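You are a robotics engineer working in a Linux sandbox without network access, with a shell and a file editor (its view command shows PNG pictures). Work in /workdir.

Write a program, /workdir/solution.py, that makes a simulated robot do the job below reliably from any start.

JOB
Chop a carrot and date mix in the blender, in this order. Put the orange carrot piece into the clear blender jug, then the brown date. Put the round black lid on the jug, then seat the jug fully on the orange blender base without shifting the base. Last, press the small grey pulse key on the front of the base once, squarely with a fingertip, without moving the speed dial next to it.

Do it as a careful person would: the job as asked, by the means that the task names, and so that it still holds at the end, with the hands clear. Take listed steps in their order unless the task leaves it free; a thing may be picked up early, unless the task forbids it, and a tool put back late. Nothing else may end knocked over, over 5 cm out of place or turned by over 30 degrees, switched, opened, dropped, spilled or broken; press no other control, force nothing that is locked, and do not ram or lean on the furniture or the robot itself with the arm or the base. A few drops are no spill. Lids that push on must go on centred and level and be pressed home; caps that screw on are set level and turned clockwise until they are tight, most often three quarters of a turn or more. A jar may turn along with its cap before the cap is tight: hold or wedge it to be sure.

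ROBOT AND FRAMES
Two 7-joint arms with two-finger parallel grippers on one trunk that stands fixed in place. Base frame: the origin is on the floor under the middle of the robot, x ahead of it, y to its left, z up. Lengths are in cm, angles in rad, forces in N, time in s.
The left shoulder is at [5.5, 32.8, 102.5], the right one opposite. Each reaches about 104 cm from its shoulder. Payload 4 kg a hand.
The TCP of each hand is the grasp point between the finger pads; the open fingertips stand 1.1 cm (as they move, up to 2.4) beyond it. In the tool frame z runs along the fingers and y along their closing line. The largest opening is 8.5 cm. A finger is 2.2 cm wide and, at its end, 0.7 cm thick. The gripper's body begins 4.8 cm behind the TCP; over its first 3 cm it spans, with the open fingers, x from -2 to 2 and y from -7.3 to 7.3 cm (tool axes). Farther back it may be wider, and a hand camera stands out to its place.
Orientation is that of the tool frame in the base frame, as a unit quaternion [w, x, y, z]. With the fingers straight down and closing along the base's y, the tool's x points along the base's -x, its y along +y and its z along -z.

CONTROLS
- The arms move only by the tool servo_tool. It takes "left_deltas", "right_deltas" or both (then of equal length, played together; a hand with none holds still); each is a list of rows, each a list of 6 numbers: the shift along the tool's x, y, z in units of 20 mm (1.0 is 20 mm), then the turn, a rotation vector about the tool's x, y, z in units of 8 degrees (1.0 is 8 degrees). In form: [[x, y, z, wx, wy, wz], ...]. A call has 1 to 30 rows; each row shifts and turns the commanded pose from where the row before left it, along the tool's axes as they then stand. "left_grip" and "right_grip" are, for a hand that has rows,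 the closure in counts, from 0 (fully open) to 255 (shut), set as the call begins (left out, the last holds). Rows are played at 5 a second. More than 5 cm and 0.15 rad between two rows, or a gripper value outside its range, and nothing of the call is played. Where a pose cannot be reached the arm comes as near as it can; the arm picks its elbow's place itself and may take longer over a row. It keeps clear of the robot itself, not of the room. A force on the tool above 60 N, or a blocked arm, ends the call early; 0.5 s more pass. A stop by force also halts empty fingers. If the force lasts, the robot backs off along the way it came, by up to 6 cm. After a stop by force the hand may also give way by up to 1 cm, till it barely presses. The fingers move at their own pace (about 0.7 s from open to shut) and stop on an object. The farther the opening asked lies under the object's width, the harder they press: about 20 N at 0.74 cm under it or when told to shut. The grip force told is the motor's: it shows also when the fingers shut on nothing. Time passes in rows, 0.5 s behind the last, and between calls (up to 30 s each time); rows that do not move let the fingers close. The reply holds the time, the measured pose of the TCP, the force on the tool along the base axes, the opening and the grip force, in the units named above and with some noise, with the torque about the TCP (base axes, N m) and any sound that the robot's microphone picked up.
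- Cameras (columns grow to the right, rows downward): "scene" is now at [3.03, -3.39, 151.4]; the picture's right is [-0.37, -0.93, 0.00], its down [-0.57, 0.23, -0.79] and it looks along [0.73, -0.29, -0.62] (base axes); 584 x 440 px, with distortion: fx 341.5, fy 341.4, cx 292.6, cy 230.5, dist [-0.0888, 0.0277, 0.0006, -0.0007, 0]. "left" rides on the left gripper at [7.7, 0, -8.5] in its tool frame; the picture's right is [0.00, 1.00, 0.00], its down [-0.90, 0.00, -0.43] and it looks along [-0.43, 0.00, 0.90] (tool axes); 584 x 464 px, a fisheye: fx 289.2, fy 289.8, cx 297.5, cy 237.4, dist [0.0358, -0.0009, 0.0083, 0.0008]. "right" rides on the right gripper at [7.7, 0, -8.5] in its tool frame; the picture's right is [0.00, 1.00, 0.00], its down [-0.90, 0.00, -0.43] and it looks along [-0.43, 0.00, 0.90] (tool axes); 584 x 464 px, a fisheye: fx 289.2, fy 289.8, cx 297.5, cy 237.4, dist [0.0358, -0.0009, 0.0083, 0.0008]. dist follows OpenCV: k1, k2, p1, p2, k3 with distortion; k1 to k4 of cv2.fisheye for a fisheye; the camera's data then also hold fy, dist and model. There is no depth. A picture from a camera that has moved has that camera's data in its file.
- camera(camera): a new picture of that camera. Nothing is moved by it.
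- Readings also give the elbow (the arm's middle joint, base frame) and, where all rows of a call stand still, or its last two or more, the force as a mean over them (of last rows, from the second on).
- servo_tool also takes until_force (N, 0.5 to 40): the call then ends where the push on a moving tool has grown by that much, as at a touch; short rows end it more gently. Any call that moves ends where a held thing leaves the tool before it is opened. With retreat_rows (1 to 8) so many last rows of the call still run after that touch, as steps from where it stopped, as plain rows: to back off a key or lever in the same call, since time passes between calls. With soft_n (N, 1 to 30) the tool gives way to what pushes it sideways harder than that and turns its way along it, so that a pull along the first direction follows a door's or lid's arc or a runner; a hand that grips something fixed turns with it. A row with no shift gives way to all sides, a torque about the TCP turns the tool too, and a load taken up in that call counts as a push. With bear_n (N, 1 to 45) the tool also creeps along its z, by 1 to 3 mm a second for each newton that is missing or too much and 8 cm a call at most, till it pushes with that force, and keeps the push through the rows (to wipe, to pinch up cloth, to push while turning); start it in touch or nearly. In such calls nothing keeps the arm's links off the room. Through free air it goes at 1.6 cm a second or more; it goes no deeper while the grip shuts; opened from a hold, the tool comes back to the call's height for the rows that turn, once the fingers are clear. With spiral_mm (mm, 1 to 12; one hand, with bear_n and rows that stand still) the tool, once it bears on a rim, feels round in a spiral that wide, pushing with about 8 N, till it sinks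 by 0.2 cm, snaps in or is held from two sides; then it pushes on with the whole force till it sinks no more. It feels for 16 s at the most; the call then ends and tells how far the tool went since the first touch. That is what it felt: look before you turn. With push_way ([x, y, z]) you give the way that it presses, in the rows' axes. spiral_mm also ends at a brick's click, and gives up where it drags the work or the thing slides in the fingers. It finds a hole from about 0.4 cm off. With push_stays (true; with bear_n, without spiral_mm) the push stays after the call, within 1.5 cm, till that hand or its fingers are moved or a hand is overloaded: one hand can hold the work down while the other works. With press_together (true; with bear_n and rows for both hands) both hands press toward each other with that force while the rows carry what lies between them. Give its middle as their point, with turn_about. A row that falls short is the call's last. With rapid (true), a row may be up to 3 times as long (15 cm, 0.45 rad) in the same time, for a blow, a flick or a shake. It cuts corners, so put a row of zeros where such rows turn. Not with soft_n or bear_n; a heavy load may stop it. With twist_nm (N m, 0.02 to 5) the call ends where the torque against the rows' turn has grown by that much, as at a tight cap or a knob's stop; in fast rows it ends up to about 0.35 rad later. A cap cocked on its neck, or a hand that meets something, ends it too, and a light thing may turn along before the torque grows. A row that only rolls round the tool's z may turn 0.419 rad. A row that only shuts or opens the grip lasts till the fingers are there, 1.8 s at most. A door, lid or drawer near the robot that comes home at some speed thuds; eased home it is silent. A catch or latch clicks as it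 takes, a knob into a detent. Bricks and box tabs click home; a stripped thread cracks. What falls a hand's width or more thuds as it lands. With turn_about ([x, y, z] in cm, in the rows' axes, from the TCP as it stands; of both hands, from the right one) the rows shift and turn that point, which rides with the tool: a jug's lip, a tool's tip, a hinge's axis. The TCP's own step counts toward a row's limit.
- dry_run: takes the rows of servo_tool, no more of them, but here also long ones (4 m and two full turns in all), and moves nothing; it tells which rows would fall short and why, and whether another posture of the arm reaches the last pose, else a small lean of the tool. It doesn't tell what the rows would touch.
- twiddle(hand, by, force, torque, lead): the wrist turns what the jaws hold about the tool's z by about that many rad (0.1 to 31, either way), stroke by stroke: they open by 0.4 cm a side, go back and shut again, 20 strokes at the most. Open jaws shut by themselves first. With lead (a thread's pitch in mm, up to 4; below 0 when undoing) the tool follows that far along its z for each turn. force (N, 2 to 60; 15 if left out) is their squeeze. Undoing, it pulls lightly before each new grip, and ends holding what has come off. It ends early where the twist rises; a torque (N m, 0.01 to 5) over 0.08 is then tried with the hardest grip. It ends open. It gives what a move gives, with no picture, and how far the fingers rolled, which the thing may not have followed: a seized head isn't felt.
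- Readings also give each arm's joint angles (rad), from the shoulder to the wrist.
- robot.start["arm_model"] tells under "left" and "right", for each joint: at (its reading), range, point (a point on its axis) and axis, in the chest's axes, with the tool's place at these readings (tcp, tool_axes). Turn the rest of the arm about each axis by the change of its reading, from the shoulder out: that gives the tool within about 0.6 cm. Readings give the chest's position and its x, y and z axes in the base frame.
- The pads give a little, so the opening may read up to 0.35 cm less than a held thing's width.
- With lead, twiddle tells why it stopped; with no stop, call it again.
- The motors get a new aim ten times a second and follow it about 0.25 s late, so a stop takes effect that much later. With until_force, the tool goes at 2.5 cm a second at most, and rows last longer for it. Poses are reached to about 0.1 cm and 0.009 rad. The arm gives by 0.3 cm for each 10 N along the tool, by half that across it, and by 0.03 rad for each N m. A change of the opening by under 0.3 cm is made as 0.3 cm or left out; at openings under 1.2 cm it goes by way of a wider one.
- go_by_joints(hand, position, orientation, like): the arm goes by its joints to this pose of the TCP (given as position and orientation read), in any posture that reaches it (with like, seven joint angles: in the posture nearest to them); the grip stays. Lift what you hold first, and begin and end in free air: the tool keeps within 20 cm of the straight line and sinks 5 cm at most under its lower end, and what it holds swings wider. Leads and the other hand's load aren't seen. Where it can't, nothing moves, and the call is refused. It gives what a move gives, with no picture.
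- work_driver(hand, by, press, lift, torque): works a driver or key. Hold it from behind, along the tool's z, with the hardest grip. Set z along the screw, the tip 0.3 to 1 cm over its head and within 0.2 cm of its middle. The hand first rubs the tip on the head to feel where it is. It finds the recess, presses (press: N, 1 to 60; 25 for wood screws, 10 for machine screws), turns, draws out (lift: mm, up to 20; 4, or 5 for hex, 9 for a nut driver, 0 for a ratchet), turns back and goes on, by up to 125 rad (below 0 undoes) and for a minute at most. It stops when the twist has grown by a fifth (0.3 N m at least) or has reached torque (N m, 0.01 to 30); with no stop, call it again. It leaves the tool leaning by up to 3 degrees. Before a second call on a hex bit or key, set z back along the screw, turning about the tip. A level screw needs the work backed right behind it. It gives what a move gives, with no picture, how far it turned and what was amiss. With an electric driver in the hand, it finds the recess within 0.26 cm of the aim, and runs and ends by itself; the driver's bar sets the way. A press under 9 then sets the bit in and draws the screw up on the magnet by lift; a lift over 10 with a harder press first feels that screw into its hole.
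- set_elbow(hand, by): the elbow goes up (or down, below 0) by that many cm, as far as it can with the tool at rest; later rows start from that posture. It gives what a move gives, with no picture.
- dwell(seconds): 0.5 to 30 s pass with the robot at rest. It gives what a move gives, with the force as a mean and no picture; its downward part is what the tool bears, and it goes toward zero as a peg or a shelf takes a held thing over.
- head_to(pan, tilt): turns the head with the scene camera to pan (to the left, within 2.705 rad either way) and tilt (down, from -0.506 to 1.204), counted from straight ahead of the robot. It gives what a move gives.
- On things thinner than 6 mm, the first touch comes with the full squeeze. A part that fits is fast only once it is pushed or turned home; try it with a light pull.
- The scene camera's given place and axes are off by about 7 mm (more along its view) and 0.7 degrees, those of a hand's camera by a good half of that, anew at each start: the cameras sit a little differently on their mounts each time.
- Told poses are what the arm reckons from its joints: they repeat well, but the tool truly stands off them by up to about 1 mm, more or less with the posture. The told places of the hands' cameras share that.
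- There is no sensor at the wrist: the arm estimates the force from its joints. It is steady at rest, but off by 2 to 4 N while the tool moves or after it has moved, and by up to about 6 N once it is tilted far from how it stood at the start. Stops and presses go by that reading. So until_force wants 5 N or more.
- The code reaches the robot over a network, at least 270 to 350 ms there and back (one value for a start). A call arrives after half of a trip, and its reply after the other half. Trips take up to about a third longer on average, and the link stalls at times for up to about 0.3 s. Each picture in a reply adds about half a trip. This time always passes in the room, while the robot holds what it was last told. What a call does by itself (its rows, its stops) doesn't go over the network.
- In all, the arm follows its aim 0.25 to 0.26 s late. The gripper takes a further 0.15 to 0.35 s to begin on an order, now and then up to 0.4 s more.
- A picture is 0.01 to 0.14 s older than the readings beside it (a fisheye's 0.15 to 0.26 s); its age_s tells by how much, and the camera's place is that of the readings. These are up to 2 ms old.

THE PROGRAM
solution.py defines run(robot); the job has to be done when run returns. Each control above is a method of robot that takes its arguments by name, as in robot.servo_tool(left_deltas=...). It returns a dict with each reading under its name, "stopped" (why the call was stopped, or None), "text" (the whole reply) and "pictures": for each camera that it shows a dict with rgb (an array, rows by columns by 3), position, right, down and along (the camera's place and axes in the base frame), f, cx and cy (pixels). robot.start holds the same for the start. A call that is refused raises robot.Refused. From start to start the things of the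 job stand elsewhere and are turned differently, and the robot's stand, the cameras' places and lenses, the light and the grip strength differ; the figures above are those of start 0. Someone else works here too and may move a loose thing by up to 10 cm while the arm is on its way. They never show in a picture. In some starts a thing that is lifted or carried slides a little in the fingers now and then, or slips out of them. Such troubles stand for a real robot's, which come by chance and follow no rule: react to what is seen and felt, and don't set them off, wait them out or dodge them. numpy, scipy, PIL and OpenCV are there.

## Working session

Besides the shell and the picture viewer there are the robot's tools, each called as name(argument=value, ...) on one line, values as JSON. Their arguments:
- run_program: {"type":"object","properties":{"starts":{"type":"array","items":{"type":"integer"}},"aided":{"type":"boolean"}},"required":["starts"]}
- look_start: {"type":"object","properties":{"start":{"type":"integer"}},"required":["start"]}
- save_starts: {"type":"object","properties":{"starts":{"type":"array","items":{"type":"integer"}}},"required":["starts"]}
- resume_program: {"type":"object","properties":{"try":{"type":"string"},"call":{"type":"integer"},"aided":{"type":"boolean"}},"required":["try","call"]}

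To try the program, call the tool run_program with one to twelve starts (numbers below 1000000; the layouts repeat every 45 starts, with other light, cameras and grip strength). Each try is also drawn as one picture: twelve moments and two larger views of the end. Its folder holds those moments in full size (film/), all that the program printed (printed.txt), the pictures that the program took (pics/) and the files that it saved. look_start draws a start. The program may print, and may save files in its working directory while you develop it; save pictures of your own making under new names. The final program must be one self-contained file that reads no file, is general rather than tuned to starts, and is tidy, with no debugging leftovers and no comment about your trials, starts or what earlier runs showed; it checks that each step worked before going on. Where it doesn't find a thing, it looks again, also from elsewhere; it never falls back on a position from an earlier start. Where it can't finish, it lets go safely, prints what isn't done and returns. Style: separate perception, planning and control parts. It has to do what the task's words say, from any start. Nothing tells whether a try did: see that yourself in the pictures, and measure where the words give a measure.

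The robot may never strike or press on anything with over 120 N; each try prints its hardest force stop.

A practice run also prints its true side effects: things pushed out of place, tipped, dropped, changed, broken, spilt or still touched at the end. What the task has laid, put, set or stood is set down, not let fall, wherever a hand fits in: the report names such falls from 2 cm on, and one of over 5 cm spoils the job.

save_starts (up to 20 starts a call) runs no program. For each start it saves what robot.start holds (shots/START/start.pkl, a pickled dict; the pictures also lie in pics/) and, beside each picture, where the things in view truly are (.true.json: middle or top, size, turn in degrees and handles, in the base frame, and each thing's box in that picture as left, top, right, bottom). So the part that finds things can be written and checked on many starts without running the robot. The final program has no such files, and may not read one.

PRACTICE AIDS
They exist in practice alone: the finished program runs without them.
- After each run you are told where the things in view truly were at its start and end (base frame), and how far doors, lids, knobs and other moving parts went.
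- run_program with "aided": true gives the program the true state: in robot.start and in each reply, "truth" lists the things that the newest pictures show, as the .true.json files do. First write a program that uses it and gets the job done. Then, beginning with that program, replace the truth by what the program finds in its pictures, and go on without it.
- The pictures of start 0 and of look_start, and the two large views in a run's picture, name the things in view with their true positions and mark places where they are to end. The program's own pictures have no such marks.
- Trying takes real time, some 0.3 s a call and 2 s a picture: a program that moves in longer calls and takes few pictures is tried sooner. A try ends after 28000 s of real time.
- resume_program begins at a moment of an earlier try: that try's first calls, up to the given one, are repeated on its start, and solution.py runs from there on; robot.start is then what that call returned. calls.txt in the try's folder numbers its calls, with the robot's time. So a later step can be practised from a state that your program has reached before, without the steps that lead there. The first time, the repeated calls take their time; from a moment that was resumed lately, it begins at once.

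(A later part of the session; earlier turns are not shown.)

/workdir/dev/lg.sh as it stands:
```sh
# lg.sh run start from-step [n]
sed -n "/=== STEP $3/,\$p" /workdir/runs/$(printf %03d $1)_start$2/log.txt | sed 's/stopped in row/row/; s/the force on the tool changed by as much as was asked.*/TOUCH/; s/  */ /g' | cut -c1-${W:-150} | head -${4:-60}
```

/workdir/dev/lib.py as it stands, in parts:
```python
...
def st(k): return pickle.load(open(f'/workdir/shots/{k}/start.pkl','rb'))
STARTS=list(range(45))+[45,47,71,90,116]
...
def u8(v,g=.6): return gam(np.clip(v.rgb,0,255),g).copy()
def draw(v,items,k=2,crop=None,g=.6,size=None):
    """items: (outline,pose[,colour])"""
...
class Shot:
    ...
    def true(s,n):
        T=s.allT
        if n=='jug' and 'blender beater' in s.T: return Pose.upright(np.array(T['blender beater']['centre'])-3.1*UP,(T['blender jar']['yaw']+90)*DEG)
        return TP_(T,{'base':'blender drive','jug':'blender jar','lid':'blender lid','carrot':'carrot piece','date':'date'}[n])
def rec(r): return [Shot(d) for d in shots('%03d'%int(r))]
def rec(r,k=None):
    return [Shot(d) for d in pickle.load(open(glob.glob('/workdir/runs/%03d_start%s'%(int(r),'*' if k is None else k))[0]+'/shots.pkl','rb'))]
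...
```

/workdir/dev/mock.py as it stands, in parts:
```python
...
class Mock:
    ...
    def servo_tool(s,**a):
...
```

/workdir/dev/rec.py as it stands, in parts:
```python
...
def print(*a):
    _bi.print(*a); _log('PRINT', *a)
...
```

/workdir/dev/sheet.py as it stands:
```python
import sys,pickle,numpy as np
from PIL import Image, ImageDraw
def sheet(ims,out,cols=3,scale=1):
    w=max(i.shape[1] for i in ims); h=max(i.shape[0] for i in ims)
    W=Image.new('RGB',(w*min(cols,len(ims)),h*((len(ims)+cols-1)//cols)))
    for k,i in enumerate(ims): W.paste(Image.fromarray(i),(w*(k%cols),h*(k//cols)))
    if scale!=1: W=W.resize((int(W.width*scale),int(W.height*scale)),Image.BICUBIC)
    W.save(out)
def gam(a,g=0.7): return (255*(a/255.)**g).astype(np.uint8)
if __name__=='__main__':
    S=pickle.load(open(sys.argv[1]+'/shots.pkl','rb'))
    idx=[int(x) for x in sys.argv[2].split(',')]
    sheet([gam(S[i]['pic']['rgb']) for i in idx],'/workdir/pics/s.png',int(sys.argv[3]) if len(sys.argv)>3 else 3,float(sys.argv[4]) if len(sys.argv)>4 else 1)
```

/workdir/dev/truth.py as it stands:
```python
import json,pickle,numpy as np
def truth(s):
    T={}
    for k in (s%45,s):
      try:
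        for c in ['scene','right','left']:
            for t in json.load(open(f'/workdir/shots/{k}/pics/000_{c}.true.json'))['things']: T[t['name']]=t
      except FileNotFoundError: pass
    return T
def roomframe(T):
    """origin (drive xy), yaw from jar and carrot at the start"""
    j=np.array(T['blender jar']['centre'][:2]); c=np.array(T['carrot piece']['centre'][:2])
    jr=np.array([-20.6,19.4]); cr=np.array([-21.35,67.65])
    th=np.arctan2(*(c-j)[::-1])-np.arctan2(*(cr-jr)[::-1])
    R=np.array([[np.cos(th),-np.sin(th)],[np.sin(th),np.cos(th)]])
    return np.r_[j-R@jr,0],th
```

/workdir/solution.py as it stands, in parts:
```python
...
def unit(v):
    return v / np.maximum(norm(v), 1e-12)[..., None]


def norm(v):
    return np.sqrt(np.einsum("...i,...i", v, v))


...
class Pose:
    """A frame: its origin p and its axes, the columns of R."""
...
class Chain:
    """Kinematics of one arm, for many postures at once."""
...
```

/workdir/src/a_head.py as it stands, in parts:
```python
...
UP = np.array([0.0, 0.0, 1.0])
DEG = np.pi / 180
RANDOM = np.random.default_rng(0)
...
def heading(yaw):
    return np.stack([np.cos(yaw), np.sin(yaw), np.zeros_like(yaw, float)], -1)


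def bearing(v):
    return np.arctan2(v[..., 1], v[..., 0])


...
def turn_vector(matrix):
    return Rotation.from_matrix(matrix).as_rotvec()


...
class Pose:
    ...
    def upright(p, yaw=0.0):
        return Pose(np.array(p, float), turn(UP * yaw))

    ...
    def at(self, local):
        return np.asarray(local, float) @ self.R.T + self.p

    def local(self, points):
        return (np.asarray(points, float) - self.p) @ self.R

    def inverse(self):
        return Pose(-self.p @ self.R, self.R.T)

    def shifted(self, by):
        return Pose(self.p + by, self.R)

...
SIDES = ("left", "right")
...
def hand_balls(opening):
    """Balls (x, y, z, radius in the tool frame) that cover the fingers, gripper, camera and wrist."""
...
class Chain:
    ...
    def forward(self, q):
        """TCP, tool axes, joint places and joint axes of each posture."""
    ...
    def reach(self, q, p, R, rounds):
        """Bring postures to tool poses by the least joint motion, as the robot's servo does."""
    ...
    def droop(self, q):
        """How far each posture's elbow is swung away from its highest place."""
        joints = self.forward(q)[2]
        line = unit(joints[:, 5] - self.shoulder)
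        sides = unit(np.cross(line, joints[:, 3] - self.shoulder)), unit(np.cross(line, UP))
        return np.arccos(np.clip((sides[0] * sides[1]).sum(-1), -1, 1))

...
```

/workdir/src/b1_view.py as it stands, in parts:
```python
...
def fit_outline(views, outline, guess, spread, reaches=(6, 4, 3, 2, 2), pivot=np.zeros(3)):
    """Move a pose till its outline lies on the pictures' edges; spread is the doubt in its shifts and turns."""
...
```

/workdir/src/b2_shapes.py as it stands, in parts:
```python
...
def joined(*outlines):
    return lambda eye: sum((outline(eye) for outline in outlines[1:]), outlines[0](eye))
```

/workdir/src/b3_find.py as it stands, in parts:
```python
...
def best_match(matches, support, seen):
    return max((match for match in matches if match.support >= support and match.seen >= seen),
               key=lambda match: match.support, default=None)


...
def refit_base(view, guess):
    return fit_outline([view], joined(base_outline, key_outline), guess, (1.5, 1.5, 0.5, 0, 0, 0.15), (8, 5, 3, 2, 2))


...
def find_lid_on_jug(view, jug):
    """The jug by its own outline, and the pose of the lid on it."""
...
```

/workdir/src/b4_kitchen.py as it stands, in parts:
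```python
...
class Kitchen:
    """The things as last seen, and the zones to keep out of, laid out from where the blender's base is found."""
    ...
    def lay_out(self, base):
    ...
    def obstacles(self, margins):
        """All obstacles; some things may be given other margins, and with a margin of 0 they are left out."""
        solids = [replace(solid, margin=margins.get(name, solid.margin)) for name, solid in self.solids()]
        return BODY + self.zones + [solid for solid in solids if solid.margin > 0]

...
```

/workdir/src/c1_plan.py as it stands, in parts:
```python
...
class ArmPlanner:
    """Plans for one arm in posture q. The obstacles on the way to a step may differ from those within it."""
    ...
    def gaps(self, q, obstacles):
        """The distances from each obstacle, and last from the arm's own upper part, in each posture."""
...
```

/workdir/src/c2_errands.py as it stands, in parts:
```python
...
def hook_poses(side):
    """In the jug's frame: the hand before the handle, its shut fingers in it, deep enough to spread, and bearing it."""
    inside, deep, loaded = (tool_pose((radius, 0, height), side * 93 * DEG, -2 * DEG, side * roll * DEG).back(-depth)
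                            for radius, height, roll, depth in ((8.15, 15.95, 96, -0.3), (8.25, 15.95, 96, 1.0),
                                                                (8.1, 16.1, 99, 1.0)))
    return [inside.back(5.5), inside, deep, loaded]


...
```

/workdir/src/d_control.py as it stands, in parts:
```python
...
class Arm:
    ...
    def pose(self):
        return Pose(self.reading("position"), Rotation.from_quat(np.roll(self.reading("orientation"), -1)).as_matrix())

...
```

```bash
cd /workdir/dev
cat > /tmp/v.py <<'EOF'
from lib import *
o=[]
for k in STARTS:
    try: T=truth(k)
    except Exception: continue
    p,th=roomframe(T); o.append((round(min(np.hypot(p[0]-5.5,p[1]-32.8),np.hypot(p[0]-5.5,p[1]+32.8)),1),k,round(np.hypot(p[0]-5.5,p[1]-32.8)),round(np.hypot(p[0]-5.5,p[1]+32.8))))
print([tuple(map(float,x)) for x in sorted(o)[::-1][:18]])
s=st(0); c=Chain(s,'left'); print(c.points,c.axes,c.wrist,c.upper,c.lower,c.low,c.high)
EOF
./py /tmp/v.py; grep -E " (19[0-5])\.[0-9] s" ../runs/022_start15/calls.txt
cat > x1.py <<'EOF'

def run(robot):
    s = robot.start
    h = 'left' if abs(s['left_ft_force'][2]) > abs(s['right_ft_force'][2]) else 'right'
    P = lambda r: Pose(np.array(r[h + '_position']), Rotation.from_quat(np.roll(r[h + '_orientation'], -1)).as_matrix())
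    sh = np.array([5.5, 32.8 if h == 'left' else -32.8, 102.5]); r = s; z0 = P(s).p[2]
    d = unit((P(s).p - sh) * [1, 1, 0])
    for i in range(14):
        row = [*(P(r).R.T @ d * (0.8 if i else -2) / 2), 0, 0, 0]
        r = robot.servo_tool(**{h + '_deltas': [row] + [[0] * 6] * 8})
        _bi.print('%.1f dz %.2f' % (norm((P(r).p - sh)[:2]), P(r).p[2] - z0), r[h + '_joint angles'], r[h + '_ft_force'], (r['stopped'] or '')[:300])
        if r['stopped'] or P(r).p[2] - z0 < -1.5: break
EOF
cd ..; cat src/*.py dev/rec.py dev/x1.py > solution.py
```

```text
[(96.1, 15.0, 96.0, 100.0), (94.0, 27.0, 94.0, 99.0), (93.4, 32.0, 93.0, 107.0), (92.1, 6.0, 92.0, 104.0), (91.4, 36.0, 91.0, 106.0), (89.4, 47.0, 89.0, 104.0), (89.4, 2.0, 89.0, 104.0), (88.5, 35.0, 88.0, 105.0), (86.9, 33.0, 120.0, 87.0), (85.9, 4.0, 121.0, 86.0), (85.1, 44.0, 121.0, 85.0), (84.9, 39.0, 121.0, 85.0), (84.6, 30.0, 122.0, 85.0), (84.4, 14.0, 119.0, 84.0), (84.3, 25.0, 122.0, 84.0), (83.9, 24.0, 123.0, 84.0), (83.2, 31.0, 118.0, 83.0), (82.7, 43.0, 120.0, 83.0)]
[[  6.02  33.02  89.63]
 [  5.51  32.84 102.47]
 [  7.53  25.27 122.01]
 [ 10.48  17.43 141.31]
 [ 28.4   27.97 142.95]
 [ 37.35  33.56 143.9 ]
 [ 37.39  33.54 127.15]] [[ 0.    0.   -1.  ]
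 [-0.94 -0.34  0.  ]
 [ 0.12 -0.35  0.93]
 [-0.52  0.77  0.36]
 [ 0.84  0.53  0.09]
 [-0.53  0.85 -0.  ]
 [ 0.   -0.   -1.  ]] [  0.     0.02 -30.95] 42.079859790640946 31.44649265021459 [-3.05 -2.2  -3.05  0.03 -3.05 -2.04 -3.05] [3.05 2.2  3.05 2.53 3.05 2.04 3.05]
70 192.1 s servo_tool
71 194.6 s servo_tool
```

resume_program(try="022_start15", call=70)

```text
start 15: the program ran to its end; ended at 214 s after 8 calls; force stops 0; side effects: blender jar is still touched; picture: runs/023_start15/film.png
truly, at the start (base frame, cm): carrot piece middle [37.7, 43.7, 86.3], turned -140.0 degrees; blender jar middle [69.5, 7.4, 97.5], turned 175.0 degrees; date middle [51.7, 39.6, 85.8], turned -104.0 degrees; blender lid middle [55.4, 26.4, 87.5], turned -140.0 degrees; blender jar mouth top [69.7, 9.7, 109.9], turned 175.0 degrees; blender drive top [97.8, 6.0, 101.5], turned -50.0 degrees; blender pulse key middle [92.4, -3.9, 96.4], slid to -0.0 (shut 0.0, open 0.4); blender speed dial middle [87.9, 0.4, 95.7], turned to 0.0 degrees (shut 0.0, open 100.0); 20 litre water bottle middle [47.2, -44.9, 111.0], turned -140.0 degrees; steel table spoon middle [56.1, 46.7, 94.1], turned 40.0 degrees; 10 litre water bottle middle [70.3, -39.7, 108.0], turned -140.0 degrees; steel table spoon middle [55.7, 52.9, 94.1], turned -32.0 degrees; steel table spoon middle [62.2, 45.3, 94.1], turned 112.0 degrees; dish liquid bottle middle [30.3, -51.4, 102.9], turned -110.0 degrees; cutlery basket middle [60.2, 50.2, 91.5], turned -140.0 degrees; steel table spoon middle [65.3, 50.6, 94.0], turned -176.0 degrees
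truly, at the end (base frame, cm): carrot piece middle [91.0, 6.8, 108.0], turned 85.0 degrees; blender jar middle [94.3, 4.3, 115.5], turned 176.0 degrees; date middle [97.1, 8.4, 105.6], turned 95.0 degrees; blender lid middle [94.7, 6.8, 129.4], turned -103.0 degrees; blender drive top [97.8, 6.0, 101.5], turned -50.0 degrees; blender speed dial middle [87.9, 0.4, 95.7], turned to 0.0 degrees (shut 0.0, open 100.0); blender beater middle [94.3, 6.6, 106.0], turned to 107.5 degrees (shut 0.0, open 360.0); small pail middle [106.0, -14.6, 103.0], turned -140.0 degrees; blender middle [97.7, 5.9, 93.9], turned -50.0 degrees; blender plug middle [119.9, 10.4, 102.0], turned -50.0 degrees; milk powder tin middle [106.0, -14.6, 90.7], turned -90.0 degrees; steel table spoon middle [56.1, 46.7, 94.1], turned 40.0 degrees; steel table spoon middle [62.2, 45.3, 94.1], turned 112.0 degrees; blender cord middle [115.6, 9.9, 88.9]; centrifugal juicer middle [76.7, 31.8, 102.9], turned -50.0 degrees; juicer switch middle [77.9, 21.7, 91.5], turned to -0.0 degrees (shut 0.0, open 44.0)
truly, parts that move: blender pulse key slides from 0 (shut) to 4 (open) mm: -0 at the start, -0 to -0 on the way, -0 at the end; blender speed dial turns from 0 (shut) to 100 (open) degrees: 0 at the start, 0 to 0 on the way, 0 at the end; juicer switch turns from 0 (shut) to 44 (open) degrees: -0 at the start, -0 to -0 on the way, -0 at the end; blender beater turns from 0 (shut) to 360 (open) degrees: -0 at the start, -0 to 107.5 on the way, 107.5 at the end
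89.0 dz -0.08 [0.56, 0.819, 0.089, 1.093, -1.025, -0.604, -0.85] [-0.5, -0.3, -6.1] 
89.7 dz -0.04 [0.557, 0.838, 0.091, 1.051, -1.051, -0.59, -0.82] [-1.6, 1.2, -6.3] 
90.6 dz -0.03 [0.553, 0.859, 0.091, 1.007, -1.077, -0.576, -0.787] [-1.4, 0.0, -7.0] 
91.3 dz -0.07 [0.55, 0.88, 0.091, 0.965, -1.107, -0.565, -0.754] [-1.4, 0.8, -7.1] 
92.1 dz -0.05 [0.545, 0.902, 0.089, 0.916, -1.14, -0.552, -0.714] [-1.5, 0.6, -6.8] 
92.9 dz -0.03 [0.539, 0.925, 0.084, 0.867, -1.175, -0.541, -0.67] [-1.8, -0.1, -5.8] 
93.9 dz -0.60 [0.534, 0.956, 0.079, 0.815, -1.215, -0.531, -0.62] [-0.7, -0.1, -5.9] 
95.1 dz -2.92 [0.525, 1.009, 0.07, 0.759, -1.246, -0.524, -0.569] [-1.8, -0.7, -3.5] stopped in row 9 (right hand): the arm was blocked (hand on something outside); the commanded pose is now the measured one
```

resume_program(try="022_start6", call=73)

```text
start 6: the program ran to its end; ended at 226 s after 11 calls; force stops 0; side effects: blender jar is still touched; picture: runs/024_start6/film.png
truly, at the start (base frame, cm): carrot piece middle [32.3, 48.1, 86.3], turned -133.0 degrees; blender jar middle [68.0, 15.5, 97.5], turned -178.0 degrees; date middle [30.4, 54.5, 85.8], turned 67.0 degrees; blender lid middle [51.9, 32.9, 87.5], turned -133.0 degrees; blender jar mouth top [67.9, 17.8, 109.9], turned -178.0 degrees; blender drive top [96.2, 17.2, 101.5], turned -43.0 degrees; blender speed dial middle [87.0, 10.6, 95.7], turned to 0.0 degrees (shut 0.0, open 100.0); 20 litre water bottle middle [51.5, -38.9, 111.0], turned -133.0 degrees; dish liquid bottle middle [35.5, -47.2, 102.9], turned -103.0 degrees; steel table spoon middle [50.3, 53.1, 94.1], turned 47.0 degrees; steel table spoon middle [49.3, 59.2, 94.1], turned -25.0 degrees; cutlery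 basket middle [54.0, 57.0, 91.5], turned -133.0 degrees; steel table spoon middle [59.1, 58.0, 94.0], turned -169.0 degrees; steel table spoon middle [54.7, 62.1, 94.0], turned -97.0 degrees; 10 litre water bottle middle [73.9, -31.2, 108.0], turned -133.0 degrees; centrifugal juicer middle [72.5, 40.6, 102.9], turned -43.0 degrees
truly, at the end (base frame, cm): carrot piece middle [97.1, 15.6, 106.6], turned -131.0 degrees; blender jar middle [95.5, 11.6, 115.5], turned -177.0 degrees; date middle [93.4, 15.6, 105.7], turned -31.0 degrees; blender lid middle [95.5, 14.0, 129.4], turned -137.0 degrees; blender pulse key middle [91.9, 6.8, 96.4], slid to -0.0 (shut 0.0, open 0.4); blender speed dial middle [87.0, 10.6, 95.7], turned to 0.0 degrees (shut 0.0, open 100.0); blender beater middle [95.3, 13.8, 106.0], turned to -27.6 degrees (shut 0.0, open 360.0); small pail middle [106.7, -2.3, 103.0], turned -133.0 degrees; blender middle [96.2, 17.1, 93.9], turned -43.0 degrees; milk powder tin middle [106.7, -2.3, 90.7], turned -83.0 degrees; blender plug middle [117.8, 24.0, 102.0], turned -43.0 degrees; 20 litre water bottle middle [51.5, -38.9, 111.0], turned -133.0 degrees; round platter middle [110.7, -26.3, 97.4], turned -113.0 degrees; blue-rimmed plate middle [108.6, -25.5, 94.6], turned -114.0 degrees; 10 litre water bottle middle [73.9, -31.2, 108.0], turned -133.0 degrees; juicer switch middle [74.7, 30.6, 91.5], turned to -0.0 degrees (shut 0.0, open 44.0)
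truly, parts that move: blender speed dial turns from 0 (shut) to 100 (open) degrees: 0 at the start, 0 to 0 on the way, 0 at the end; blender beater turns from 0 (shut) to 360 (open) degrees: -0 at the start, -30.7 to -0 on the way, -27.6 at the end; juicer switch turns from 0 (shut) to 44 (open) degrees: -0 at the start, -0 to -0 on the way, -0 at the end; blender pulse key slides from 0 (shut) to 4 (open) mm: -0 at the start, -0 to -0 on the way, -0 at the end
86.6 dz 0.09 [0.337, 0.805, -0.316, 1.155, 2.206, 0.829, -0.367] [0.9, 0.2, -4.9] 
87.4 dz 0.06 [0.339, 0.822, -0.314, 1.117, 2.196, 0.817, -0.349] [0.5, -0.3, -5.3] 
88.2 dz 0.09 [0.342, 0.841, -0.311, 1.079, 2.183, 0.803, -0.326] [0.4, 2.0, -5.6] 
89.1 dz 0.03 [0.346, 0.862, -0.309, 1.037, 2.171, 0.789, -0.304] [-0.9, 1.5, -6.7] 
89.8 dz 0.05 [0.349, 0.881, -0.307, 0.993, 2.155, 0.775, -0.278] [-0.5, 0.7, -6.2] 
90.6 dz 0.07 [0.353, 0.902, -0.305, 0.951, 2.14, 0.759, -0.251] [-0.7, 1.4, -5.4] 
91.4 dz 0.00 [0.356, 0.923, -0.304, 0.906, 2.122, 0.747, -0.223] [-0.5, 0.8, -5.3] 
92.2 dz 0.04 [0.36, 0.948, -0.302, 0.855, 2.101, 0.731, -0.188] [0.2, -1.0, -5.9] 
93.1 dz -0.03 [0.365, 0.972, -0.304, 0.803, 2.08, 0.717, -0.154] [-2.5, 1.6, -4.4] 
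94.0 dz -0.59 [0.368, 1.002, -0.304, 0.75, 2.056, 0.703, -0.115] [-0.9, 1.6, -5.1] 
95.2 dz -2.94 [0.375, 1.056, -0.295, 0.691, 2.032, 0.686, -0.091] [-0.2, 1.2, -4.1] stopped in row 9 (left hand): the arm was blocked (hand on something outside); the commanded pose is now the measured one
```

```bash
cd /workdir/dev && cat > t14.py <<'EOF'
from lib import *
def torque(c,q,grip,w=7.3,hand=1.25):
    tcp,R,J,A=c.forward(q); m=0
    for a,b,t,k in ((1,3,.25,1.16),(1,3,.78,1.16),(3,5,.24,.93),(3,5,.86,.68)): m=m+k*(J[:,a]+t*(J[:,b]-J[:,a])-J[:,1])
    for p,k in (((0,0,-26.4),.68),((1,0,-17.5),.5),((.5,0,-10),hand),(grip,w/9.81)): m=m+k*(tcp+R@np.array(p)-J[:,1])
    return np.abs((np.cross(m,-UP)*A[:,1]).sum(-1))*.0981
if __name__=='__main__':
  for hand in (1.0,1.25,1.5):
    G={s:hook_poses(s)[-1].inverse().at([.8,0,12]) for s in (1,-1)}
    th=[torque(Chain(st(k),h),np.array(q),G[1],hand=hand) for k,h,q in ((15,'right',[[0.539, 0.925, 0.084, 0.867, -1.175, -0.541, -0.67],[0.534, 0.95, 0.079, 0.815, -1.215, -0.531, -0.62]]),(6,'left',[[0.365, 0.972, -0.304, 0.803, 2.08, 0.717, -0.154],[0.368, 0.996, -0.304, 0.75, 2.056, 0.703, -0.115]]))]
    print(hand,th)
  for k in (15,27,32,6):
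    T=truth(k); o,t=roomframe(T); F=Pose.upright(o+UP*84.9,t); K=Kitchen(); K.lay_out(F); K.things={'base':F}
    for h in SIDES:
      c=Chain(st(k),h)
      for s in (1,-1):
        row=[]
        for yaw in range(-210,-60,15) if s==1 else range(60,210,15):
            P=F@Pose.upright(UP*19.5,yaw*DEG)@hook_poses(s)[-1]
            q,ok=c.reach(RANDOM.uniform([-2.8,-1.3,-2.8,.5,-1.6,-.6,-2.6],[2.8,1.3,2.8,2.3,1.6,1.9,2.6],(300,7)),P.p[None],P.R[None],40); q=q[ok]
            if not len(q): continue
            q=q[ArmPlanner(c,q[0],hand_balls(8.5),[],[]).gaps(q,K.obstacles({})).min(1)>.3]
            if not len(q): continue
            tq=torque(c,q,G[s]); i=np.argmin(tq); row.append('%d: %.1f (up %.1f, dr %.1f q4 %.1f)'%(yaw,tq[i],tq[np.argmin(c.droop(q))],c.droop(q)[i],q[i,3]))
        if row: print(k,h,s,'; '.join(row))
EOF
./py t14.py
```

```text
1.0 [array([34.83, 35.26]), array([34.96, 35.34])]
1.25 [array([36.84, 37.29]), array([37.01, 37.41])]
1.5 [array([38.85, 39.32]), array([39.06, 39.48])]
15 left 1 -165: 35.4 (up 37.4, dr 1.2 q4 0.9); -150: 36.6 (up 38.2, dr 1.3 q4 0.8); -135: 39.0 (up 39.8, dr 1.4 q4 0.4)
15 left -1 60: 35.1 (up 37.3, dr 1.3 q4 0.9); 75: 36.1 (up 37.7, dr 1.3 q4 0.6)
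15 right 1 -135: 38.4 (up 39.5, dr 1.4 q4 0.6); -120: 39.0 (up 39.8, dr 1.4 q4 0.6); -105: 40.9 (up 40.9, dr 0.0 q4 0.2)
15 right -1 75: 39.9 (up 40.5, dr 1.4 q4 0.4); 90: 38.9 (up 39.6, dr 0.6 q4 0.6); 105: 39.4 (up 39.6, dr 0.0 q4 0.5)
27 left 1 -165: 34.0 (up 36.3, dr 1.2 q4 1.0); -150: 35.2 (up 37.2, dr 1.3 q4 0.9); -135: 37.4 (up 38.8, dr 1.4 q4 0.6)
27 left -1 60: 33.5 (up 36.2, dr 1.3 q4 1.0); 75: 34.5 (up 37.1, dr 1.4 q4 0.8)
27 right 1 -150: 39.8 (up 40.2, dr 2.5 q4 0.1); -135: 37.8 (up 39.1, dr 1.4 q4 0.6); -120: 38.6 (up 39.4, dr 1.3 q4 0.7); -105: 40.5 (up 40.5, dr 0.0 q4 0.3)
27 right -1 75: 39.4 (up 40.1, dr 1.6 q4 0.5); 90: 38.5 (up 39.2, dr 0.5 q4 0.7); 105: 38.8 (up 39.3, dr 0.2 q4 0.5)
32 left 1 -165: 33.2 (up 35.9, dr 1.2 q4 1.1); -150: 34.5 (up 36.6, dr 1.2 q4 1.0); -135: 36.2 (up 38.1, dr 1.3 q4 0.7)
32 left -1 60: 33.0 (up 35.8, dr 1.3 q4 1.1); 75: 33.5 (up 36.2, dr 1.3 q4 0.9); 90: 36.7 (up 37.7, dr 1.5 q4 0.4)
6 left 1 -165: 32.4 (up 35.2, dr 1.1 q4 1.1); -150: 33.6 (up 36.0, dr 1.3 q4 1.1); -135: 35.5 (up 37.6, dr 1.3 q4 0.8)
6 left -1 60: 32.0 (up 35.1, dr 1.2 q4 1.1); 75: 32.7 (up 35.6, dr 1.3 q4 0.9); 90: 35.9 (up 37.1, dr 1.4 q4 0.4)
```

```bash
cd /workdir
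W=150 sh dev/lg.sh 22 1 pulse 14; W=130 sh dev/lg.sh 22 4 seat_jug 200 | grep -E "HELD|force=12|base|SITS" | head -40;  W=130 sh dev/lg.sh 22 26 seat_jug 200 | grep -E "HELD|force=12| base|SITS"| head -24
```

```text
 269 === STEP pulse
 275 R servo 7 _grip=255 [-21.6 -2.1 43.8] F [ 1.4 0.5 -1. ] w 0.0
 275 plan R cost 1.33 (1.22) lead 3 route None yaw -12 pitch 4 [-0.87 0.85 0.13 2.17 -2.5 1.43 1.41]
 282 R servo 29 [-20.1 -3.5 11.7] F [ 2. -0.4 -0.7] w 0.0
 282 PIC 31 right eye [-29.5 -9. 12.5]
 282 see 31 r base s0.88 n70 at [ 0.1 0.2 -0. ] yaw -4 tilt 0.0
 282 see 31 r jug s0.49 n181 err [ 0.3 0.25 -0.03] 1deg tilt 0.5/0
 286 R servo 11 [-15.8 -3.5 11.6] F [ 0.7 -1.1 -1.1] w 0.0
 286 PIC 32 right eye [-25.1 -8.9 12.6]
 286 see 32 r jug s0.46 n146 err [0.45 0.31 0.04] 0deg tilt 0.7/0
 286 PRINT Trouble: the base is not where it was.
 289 R servo 4 [-20.2 -3.4 11.7] F [ 1.5 0.5 -1.1] w 0.0
 289 plan R cost 1.23 (1.22) lead 3 route None yaw -12 pitch 4 [-0.85 0.85 0.17 2.16 -2.49 1.45 1.38]
 292 R servo 4 [-20.2 -3.5 11.7] F [ 1.2 0.4 -1.1] w 0.0
 399 see 48 r base s0.74 n154 err [-0.06 -0.19 0.02] 0deg
 418 see 49 r base s0.91 n120 err [ 0.17 -0.02 -0.02] 0deg
 421 see 50 r base s0.92 n110 err [ 0.17 -0.03 0.04] 0deg
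 433 HELD 51 find_hooked_jug s0.75 n71 err [-0.11 0.18 0.03] 0deg
 439 HELD 52 find_hooked_jug s0.72 n78 err [0.15 0.48 0.02] -1deg tilt 0.0/1
 439 see 53 r base s0.89 n110 err [-0.01 0.05 0.09] 0deg
 450 HELD 54 find_hooked_jug s0.67 n75 err [0.17 0.52 0.09] -1deg tilt 0.0/2
 456 R servo 16 force=12.0 [-5.1 -6.5 33.9] F [-1.4 -0.9 1.3] T [-0.57 -0.11 0.16] w 8.5
 459 HELD 55 find_hooked_jug s0.67 n79 err [0.26 0.5 0.04] -1deg tilt 0.5/2
 466 R servo 16 force=12.0 [-4.6 -7. 33.9] F [-3. 0.1 2.2] T [-0.49 -0.12 0.14] w 8.5
 469 HELD 56 find_hooked_jug s0.57 n80 err [0.38 0.42 0.01] -2deg tilt 0.5/3
 476 R servo 16 force=12.0 [-6. -5.7 33.9] F [-2. -1.6 3. ] T [-0.27 -0.03 0.05] w 8.42
 479 HELD 57 find_hooked_jug s0.57 n79 err [0.28 0.7 0.2 ] -3deg tilt 0.6/2
 486 R servo 16 force=12.0 [-4.6 -6.5 34.1] F [-4. -0.9 0. ] T [-0.59 -0.19 -0.03] w 8.42
 489 HELD 58 find_hooked_jug s0.55 n80 err [0.44 0.48 0.05] -3deg tilt 0.5/3
 496 R servo 16 force=12.0 [-6.2 -6.6 34.2] F [ 0.4 -2.5 1.9] T [-0.52 -0.02 -0.25] w 8.42
 499 HELD 59 find_hooked_jug s0.54 n77 err [0.33 0.56 0.11] -3deg tilt 0.7/2
 505 R servo 16 force=12.0 [-5.5 -7.1 34. ] F [-2.2 -2.2 2.3] T [-0.41 -0.12 0.16] w 8.42
 508 HELD 60 find_hooked_jug s0.58 n79 err [0.44 0.59 0.12] -3deg tilt 0.8/2
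 515 R servo 16 force=12.0 [-5.1 -5.6 33.8] F [-1.5 -0.2 -6.4] T [-0.64 0.04 0.05] w 8.53
 518 R servo 9 force=12.0 [-5. -5.7 33.1] F [-1.4 -1.7 -2.2] T [-0.56 -0.14 0.04] w 8.5
 536 SITS True [ 0.13 -0.15 -0.01] tilt 0.5 [('blender lid', [88.4, -55.8, 127.8], 0), ('blender drive', [88.3, -55.8, 101.5], Non
 554 see 62 r base s0.92 n97 err [ 0.03 -0.22 0.08] -1deg
 558 see 63 r base s0.95 n97 err [-0. -0.21 0.06] -1deg
 158 see 18 r base s0.82 n90 err [ 0.01 -0.07 -0.09] 1deg
 168 see 19 r base s0.86 n135 err [-0.01 0.1 0.02] 0deg
 193 see 20 r base s0.72 n135 err [ 0.09 0.06 -0.14] 0deg
 206 see 21 r base s0.82 n109 at [ 0.1 -0.1 -0.1] yaw -40 tilt 0.0
 210 see 22 r base s0.81 n95 at [-0. 0.1 -0. ] yaw -40 tilt 0.0
 222 HELD 23 find_hooked_jug s0.77 n76 err [ 0.08 0.09 -0.09] 0deg
 228 HELD 24 find_hooked_jug s0.78 n78 err [ 0.48 -0.24 -0.01] -1deg tilt 0.2/2
 239 HELD 26 find_hooked_jug s0.69 n79 err [ 0.44 -0.31 -0.19] -1deg tilt 0.3/2
 246 R servo 16 force=12.0 [-7.6 -2.7 33.9] F [1.4 4. 3.6] T [ 0.31 -0.05 -0.1 ] w 8.47
 249 HELD 27 find_hooked_jug s0.64 n82 err [ 0.6 -0.39 -0.14] -1deg tilt 0.7/2
 256 R servo 16 force=12.0 [-7.5 -3.4 33.9] F [0.7 3. 3.9] T [0.31 0.03 0.11] w 8.47
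 259 HELD 28 find_hooked_jug s0.69 n80 err [ 0.47 -0.44 -0.18] -1deg tilt 0.2/3
 266 R servo 16 force=12.0 [-7.9 -1.5 33.6] F [ 0.5 2. -3.6] T [ 0.4 -0.16 0.16] w 8.47
 268 R servo 9 force=12.0 [-7.9 -1.5 33.1] F [-0.8 4.2 2.1] T [ 0.2 -0.27 0.24] w 8.47
 287 SITS True [-0.09 0.27 0.11] tilt 0.6 [('blender lid', [22.7, -102.2, 127.8], 0), ('blender drive', [23.0, -102.6, 101.5], Non
 302 see 30 r base s0.99 n112 at [ 0. 0.1 -0.1] yaw -40 tilt 0.0
 306 see 31 r base s0.92 n98 at [-0.1 -0. -0.1] yaw -40 tilt 0.0
```

```bash
cd /workdir/dev && cat > t12.py <<'EOF'
from lib import *
D=[]
for r,k in ((20,1),(20,2),(21,2),(22,1),(22,4),(22,6),(22,15),(22,26)):
    for i,s in enumerate(rec(r,k)):
        if s.cam!='scene' and s.loads[s.cam] and s.loads[s.cam][0]=='jug' and 'blender beater' in s.T and 'blender lid' in s.T and 'blender jar' in s.T:
            b,l=np.array(s.T['blender beater']['centre']),np.array(s.T['blender lid']['centre']); z=unit(l-b); y=(s.T['blender jar']['yaw']+90)*DEG; x=unit(heading(y)-z*(heading(y)@z))
            J=Pose(b-3.1*z,np.column_stack([x,np.cross(z,x),z])); T=s.tools[s.cam]; g=T@hook_poses(np.sign(J.R[:,1]@T.R[:,2]))[-1].inverse()
            if norm(g.p-J.p)<3: D.append(('%d:%d:%d'%(r,k,i),s.view,J,g))
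def ev(f,name,show=False):
    E=[]
    for n,v,J,g in D:
        m=f(v,g); e=g.R.T@(m.pose.p-J.p) if m else np.full(3,np.nan); E.append(e)
        if show: print(n,'true',g.local(J.p),turn_vector(g.R.T@J.R)/DEG,'err',e,turn_vector(J.R.T@m.pose.R)/DEG,'%.2f'%m.support)
    E=np.array(E); print(name,'mean',np.nanmean(E,0),'sd',np.nanstd(E,0),'max',np.nanmax(np.abs(E),0),np.isnan(E[:,0]).sum())
def fit(o,spread):
    def f(v,g):
        return best_match([fit_outline([v],o,g.shifted(g.R@[0,a,-d]),spread,(20,12,8,5,3,3),16*UP) for a,d in ((0,0),(0,.7),(-.6,0),(.6,0))],.3,30)
    return f
if __name__=='__main__':
    ALL=joined(wall_outline,top_outline,handle_outline,foot_outline)
    ev(find_hooked_jug,'now')
    ev(fit(ALL,(0.2,0.5,0.4,0.04,0.015,0.015)),'free')
    ev(fit(ALL,(0.3,0.5,0.4,0.04,0.04,0.04)),'free2',True)
EOF
./py t12.py
```

```text
now mean [-0.46  0.09 -0.05] sd [0.22 0.28 0.16] max [0.87 0.79 0.46] 0
free mean [-0.03  0.09 -0.05] sd [0.19 0.28 0.16] max [0.61 0.79 0.46] 0
20:1:32 true [ 0.18 -1.3  -0.56] [-6.1   0.2   0.06] err [ 0.04  0.33 -0.  ] [3.57 0.14 1.26] 0.60
20:1:34 true [ 0.25 -1.31 -0.5 ] [-6.14  0.06 -0.06] err [-0.33  0.31 -0.08] [3.07 0.99 1.53] 0.55
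20:1:35 true [ 0.27 -1.31 -0.6 ] [-6.2   0.07 -0.02] err [-0.24  0.32 -0.03] [ 1.49  0.84 -0.65] 0.56
20:1:36 true [ 0.26 -1.32 -0.51] [-6.25  0.1  -0.82] err [-0.02  0.46 -0.17] [2.24 0.15 0.54] 0.56
20:1:37 true [ 0.26 -1.31 -0.56] [-6.3   0.04 -0.85] err [-0.33  0.99  0.01] [3.3  0.74 0.44] 0.59
20:1:38 true [ 0.29 -1.27 -0.53] [-6.07 -0.02  0.01] err [-0.45  0.45 -0.08] [3.75 1.47 2.43] 0.58
20:2:28 true [-0.03 -0.33  0.03] [-1.44 -0.1   0.14] err [ 0.61 -0.17 -0.02] [-0.67 -0.79 -1.38] 0.74
21:2:31 true [0.26 0.21 0.  ] [ 0.51 -1.06  0.93] err [ 0.55 -0.17  0.03] [-0.64 -0.86 -1.23] 0.72
21:2:33 true [ 0.25  0.24 -0.09] [ 0.72 -1.18  0.8 ] err [ 0.64 -0.49  0.15] [-1.59 -0.91 -0.42] 0.67
21:2:34 true [ 0.41 -0.01 -0.32] [-0.81 -1.48  0.48] err [ 0.46 -0.21  0.14] [-0.64 -0.63 -0.65] 0.66
21:2:35 true [ 0.44  0.4  -0.1 ] [ 1.47 -1.5   1.82] err [ 0.39 -0.   -0.11] [-0.21 -1.03  1.42] 0.76
21:2:36 true [ 0.66  0.18 -0.78] [-0.71 -2.49  2.91] err [ 0.47 -0.09  0.12] [-0.62 -0.56 -0.71] 0.59
22:1:26 true [ 0.39 -0.01  0.06] [ 0.12 -0.21 -1.18] err [ 0.22 -0.24  0.06] [-0.79 -0.76 -0.97] 0.67
22:1:27 true [ 0.39 -0.01  0.06] [ 0.12 -0.21 -1.18] err [ 0.17 -0.12 -0.01] [-0.85 -0.92 -1.12] 0.76
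22:1:28 true [0.4  0.03 0.18] [ 0.17 -0.35 -1.38] err [-0.05  0.24 -0.1 ] [ 0.65  0.25 -1.05] 0.64
22:4:52 true [ 0.55  0.05 -0.05] [ 0.12 -1.42  0.88] err [ 0.18 -0.19  0.02] [-0.2  -0.56 -0.56] 0.70
22:4:53 true [ 0.54  0.04 -0.05] [-0.03 -1.22  0.89] err [ 0.15 -0.12 -0.07] [-0.26 -1.   -0.34] 0.75
22:4:54 true [ 0.59  0.16 -0.07] [ 0.46 -1.46  0.88] err [-0.04  0.07 -0.24] [ 0.21 -0.56  0.99] 0.76
22:4:55 true [ 0.64  0.29 -0.07] [ 0.95 -1.63  1.22] err [ 0.06  0.03 -0.2 ] [ 0.06 -0.67  0.76] 0.76
22:4:56 true [ 0.65  0.61 -0.07] [ 2.45 -1.7   1.75] err [ 0.08  0.09 -0.2 ] [ 0.51 -0.53  1.42] 0.71
22:4:57 true [ 0.84  0.2  -0.43] [ 0.2  -2.23  2.77] err [ 0.07 -0.03 -0.08] [ 0.13 -0.81  1.19] 0.70
22:4:58 true [ 0.77  0.46 -0.37] [ 1.28 -2.19  3.25] err [ 0.2  -0.17  0.11] [-0.68 -0.49 -1.34] 0.64
22:4:59 true [ 0.77  0.42 -0.26] [ 0.82 -2.17  2.68] err [-0.09 -0.16  0.02] [-0.55  0.17  0.72] 0.71
22:4:60 true [ 0.87  0.44 -0.49] [ 0.65 -2.5   3.12] err [ 0.04 -0.02  0.02] [-0.77 -0.33 -1.07] 0.68
22:6:26 true [ 0.37  0.12 -0.  ] [ 0.74 -0.38 -0.33] err [ 0.07 -0.27  0.16] [-0.84 -0.26 -0.25] 0.77
22:6:27 true [ 0.36  0.01 -0.  ] [ 0.5  -0.37 -0.33] err [ 0.13 -0.3   0.14] [-1.06 -0.46 -0.18] 0.79
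22:15:24 true [ 0.14 -0.18  0.07] [-0.17  0.37 -0.69] err [ 0.06  0.05 -0.04] [-0.14 -0.2   0.37] 0.76
22:15:25 true [ 0.14 -0.18  0.07] [-0.17  0.37 -0.69] err [ 0.11 -0.03 -0.05] [-0.34 -0.33  0.41] 0.84
22:15:35 true [ 0.54  0.21 -0.06] [ 1.25 -1.1   1.45] err [ 0.18 -0.12  0.06] [-0.56 -0.54  0.23] 0.81
22:15:36 true [ 0.54  0.2  -0.06] [ 1.24 -1.09  1.45] err [ 0.13 -0.1   0.  ] [-0.82 -0.73  0.63] 0.87
22:15:42 true [ 0.26 -0.09  0.01] [-0.5   0.57  0.14] err [0.07 0.01 0.11] [-0.46 -0.55 -1.67] 0.75
22:15:43 true [ 0.26 -0.09  0.01] [-0.5   0.57  0.14] err [0.08 0.13 0.14] [ 0.31 -0.32 -1.59] 0.81
22:26:24 true [ 0.6   0.25 -0.02] [ 0.89 -1.48  0.85] err [ 0.2  -0.2   0.01] [-0.62 -0.54 -0.43] 0.79
22:26:25 true [ 0.6   0.25 -0.02] [ 0.89 -1.48  0.85] err [ 0.28 -0.47  0.02] [-1.76 -0.81 -0.96] 0.81
22:26:26 true [ 0.61  0.19 -0.03] [ 0.84 -1.27  0.92] err [ 0.15 -0.18  0.02] [-0.59 -0.61 -0.23] 0.71
22:26:27 true [0.81 0.35 0.03] [ 1.57 -1.95  0.63] err [ 0.16 -0.24  0.06] [-0.66 -0.4   0.25] 0.69
22:26:28 true [ 0.72  0.54 -0.05] [ 2.28 -1.79  0.88] err [ 0.1  -0.15  0.02] [-0.86 -0.55  0.14] 0.72
free2 mean [ 0.12 -0.02 -0.  ] sd [0.24 0.28 0.1 ] max [0.64 0.99 0.24] 0
```

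```bash
cd /workdir/dev && cat > /tmp/v.py <<'EOF'
from t12 import *
import re
ALL=joined(wall_outline,top_outline,handle_outline,foot_outline)
D[:]=[d for d in D if not d[0].startswith('20:1')]
for w in ((.5,.5),(.5,.7),(1,1)):
  for sp in ((0.2,0.5,0.4,0.04,0.015,0.015),(0.2,0.5,0.4,0.02,0.02,0.03)):
    def f(v,g):
        g=g.shifted(g.R@[.35,0,0]); m=fit(ALL,sp)(v,g); return replace(m,pose=Pose(g.at(g.local(m.pose.p)*[*w,1]),g.R))
    ev(f,str(w)+str(sp))
for k in (4,26):
    S=rec(22,k); L=open('/workdir/runs/022_start%d/log.txt'%k).read().split('\n'); B=next(s for s in S if 'blender drive' in s.allT).true('base')
    for i,l in enumerate(L):
        if 'HELD' in l: n=int(l.split('HELD')[1].split()[0])
        if 'servo 16 force=12' in l and ' T ' in l:
            A=[[np.array(x.split(),float) for x in re.findall(r'\[(.*?)\]',m)] for m in (L[i-1],l)]
            dF,dT=A[1][1]-A[0][1],A[1][2]-A[0][2]; r=100*np.cross(UP,dT)/dF[2]; r2=(100*np.cross(UP,dT)-15.5*dF)/dF[2]
            s=S[n]; tcp=s.frame.at(A[0][0]); J=[d for d in D if d[0]=='22:%d:%d'%(k,n)][0][2]; foot=J.p+tcp-s.tools[s.cam].p; e=foot-B.p
            print(k,'dF',dF,'true off %.2f at %d'%(norm(e[:2]),bearing(e)/DEG),*['| felt %.1f at %d'%(norm((tcp+x-B.p)[:2]),bearing(tcp+x-B.p)/DEG) for x in (r,r2)])
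EOF
./py /tmp/v.py
```

```text
(0.5, 0.5)(0.2, 0.5, 0.4, 0.04, 0.015, 0.015) mean [-0.02 -0.12  0.04] sd [0.17 0.16 0.14] max [0.49 0.39 0.39] 0
(0.5, 0.5)(0.2, 0.5, 0.4, 0.02, 0.02, 0.03) mean [ 0.01 -0.14  0.07] sd [0.15 0.15 0.07] max [0.49 0.38 0.18] 0
(0.5, 0.7)(0.2, 0.5, 0.4, 0.04, 0.015, 0.015) mean [-0.02 -0.1   0.04] sd [0.17 0.17 0.14] max [0.49 0.51 0.39] 0
(0.5, 0.7)(0.2, 0.5, 0.4, 0.02, 0.02, 0.03) mean [ 0.01 -0.14  0.07] sd [0.15 0.14 0.07] max [0.49 0.37 0.18] 0
(1, 1)(0.2, 0.5, 0.4, 0.04, 0.015, 0.015) mean [ 0.11 -0.08  0.04] sd [0.19 0.2  0.14] max [0.61 0.8  0.39] 0
(1, 1)(0.2, 0.5, 0.4, 0.02, 0.02, 0.03) mean [ 0.16 -0.13  0.07] sd [0.16 0.14 0.07] max [0.6  0.35 0.18] 0
4 dF [-0.2 -0.5  7.7] true off 0.76 at -105 | felt 6.6 at -109 | felt 5.5 at -108
4 dF [-2.6  1.2  9.5] true off 1.36 at -69 | felt 5.2 at -112 | felt 7.2 at -71
4 dF [-0.4 -1.8  9.4] true off 0.95 at -169 | felt 5.4 at -155 | felt 4.3 at 169
4 dF [-3.4 -0.5  6.4] true off 0.64 at -57 | felt 5.0 at -89 | felt 9.1 at -24
4 dF [ 1.3 -3.1  8.6] true off 1.57 at -134 | felt 6.8 at -125 | felt 6.3 at 179
4 dF [-0.9 -2.   9.6] true off 1.54 at -104 | felt 5.6 at -136 | felt 2.7 at -166
4 dF [-0.3  1.3  0.7] true off 0.23 at 169 | felt 23.0 at -175 | felt 34.7 at -117
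26 dF [0.5 0.9 9. ] true off 0.58 at 163 | felt 6.7 at 160 | felt 7.2 at 174
26 dF [ 0.7 -0.8 10.9] true off 0.91 at -158 | felt 6.6 at 150 | felt 8.0 at 146
26 dF [-0.6 -1.4  2.9] true off 0.91 at 99 | felt 6.9 at 99 | felt 14.5 at 81
```

```bash
cd /workdir/dev
W=120 sh lg.sh 22 4 put_lid_on 60 | grep -A22 "force=12" | grep -v "servo\|JOINTS"; cat > /tmp/v.py <<'EOF'
from lib import *
s=rec(22,1)[32]; m=refit_base(s.view,s.things['base']); print(m.support,m.seen,m.pose.p-s.things['base'].p)
ims=[cv2.resize(u8(s.view),(584,464))]
S=rec(22,4)
for i,s in enumerate(S):
    if s.step=='put_lid_on' and s.lidded and len(ims)<4:
        v=s.view; j=s.things['jug']; r=find_lid_on_jug(v,j); print(i,r and (r[0].p-s.true('jug').p,r[1].p-s.true('lid').p))
        ims.append(draw(v,[(lid_outline,r[1]),(joined(foot_outline,wall_outline,handle_outline),r[0],(255,0,0))] if r else [],k=1))
cv2.imwrite('/tmp/s.png',np.vstack([np.hstack(ims[:2]),np.hstack(ims[2:])])[...,::-1])
EOF
./py /tmp/v.py
```

```text
 172 plan R cost 0.13 (0.00) lead 1 route None yaw -37 pitch 53 [0.61 0.01 0.15 1.47 0.53 1.32 2.11]
 178 PIC 19 right eye [-42.8 39.6 40. ]
 178 plan R cost 0.12 (0.00) lead 1 route None yaw -7 pitch 41 [ 0.03 -0.37 0.17 1.97 -0.09 0.69 0.2 ]
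 185 PIC 20 right eye [-42. 23.6 46.4]
 185 plan R cost 0.24 (0.04) lead 1 route None yaw -67 pitch 47 [ 0.61 0.51 -0.17 0.97 0.83 1.8 1.47]
 191 PIC 21 right eye [-31.8 51.8 36. ]
 191 SITS False [-0.54 2.03 0.44] tilt 2.1 [('blender lid', [67.0, -37.2, 111.3], 0), ('blender drive', [88.3, -55.8, 10
 191 PRINT Trouble: the lid is not home.
 191 plan R cost 0.61 (0.52) lead 1 route None yaw 12 pitch 59 [-0.24 0.3 -0.05 1.1 -0.26 1.3 0.56]
 197 PIC 22 right eye [-21.1 22.4 47.5]
 197 see 22 r base s0.75 n169 err [-0.04 -0.16 0.16] 0deg
 197 see 22 r jug none
 197 see 22 r lid s0.88 n45 err [ 0.03 -0.15 0.16] tilt 0.2/0
 197 plan R cost 0.46 (0.42) lead 1 route None yaw 13 pitch 71 [-0.18 0.54 -0. 0.61 -0.16 1.71 0.48]
 200 PIC 23 right eye [-16.8 21.2 47. ]
0.8827578445960735 58 [ 0.02 -0.27 -0.03]
19 None
20 None
21 (array([ 0.2 , -0.1 ,  0.03]), array([-0.44,  1.93,  0.47]))
```

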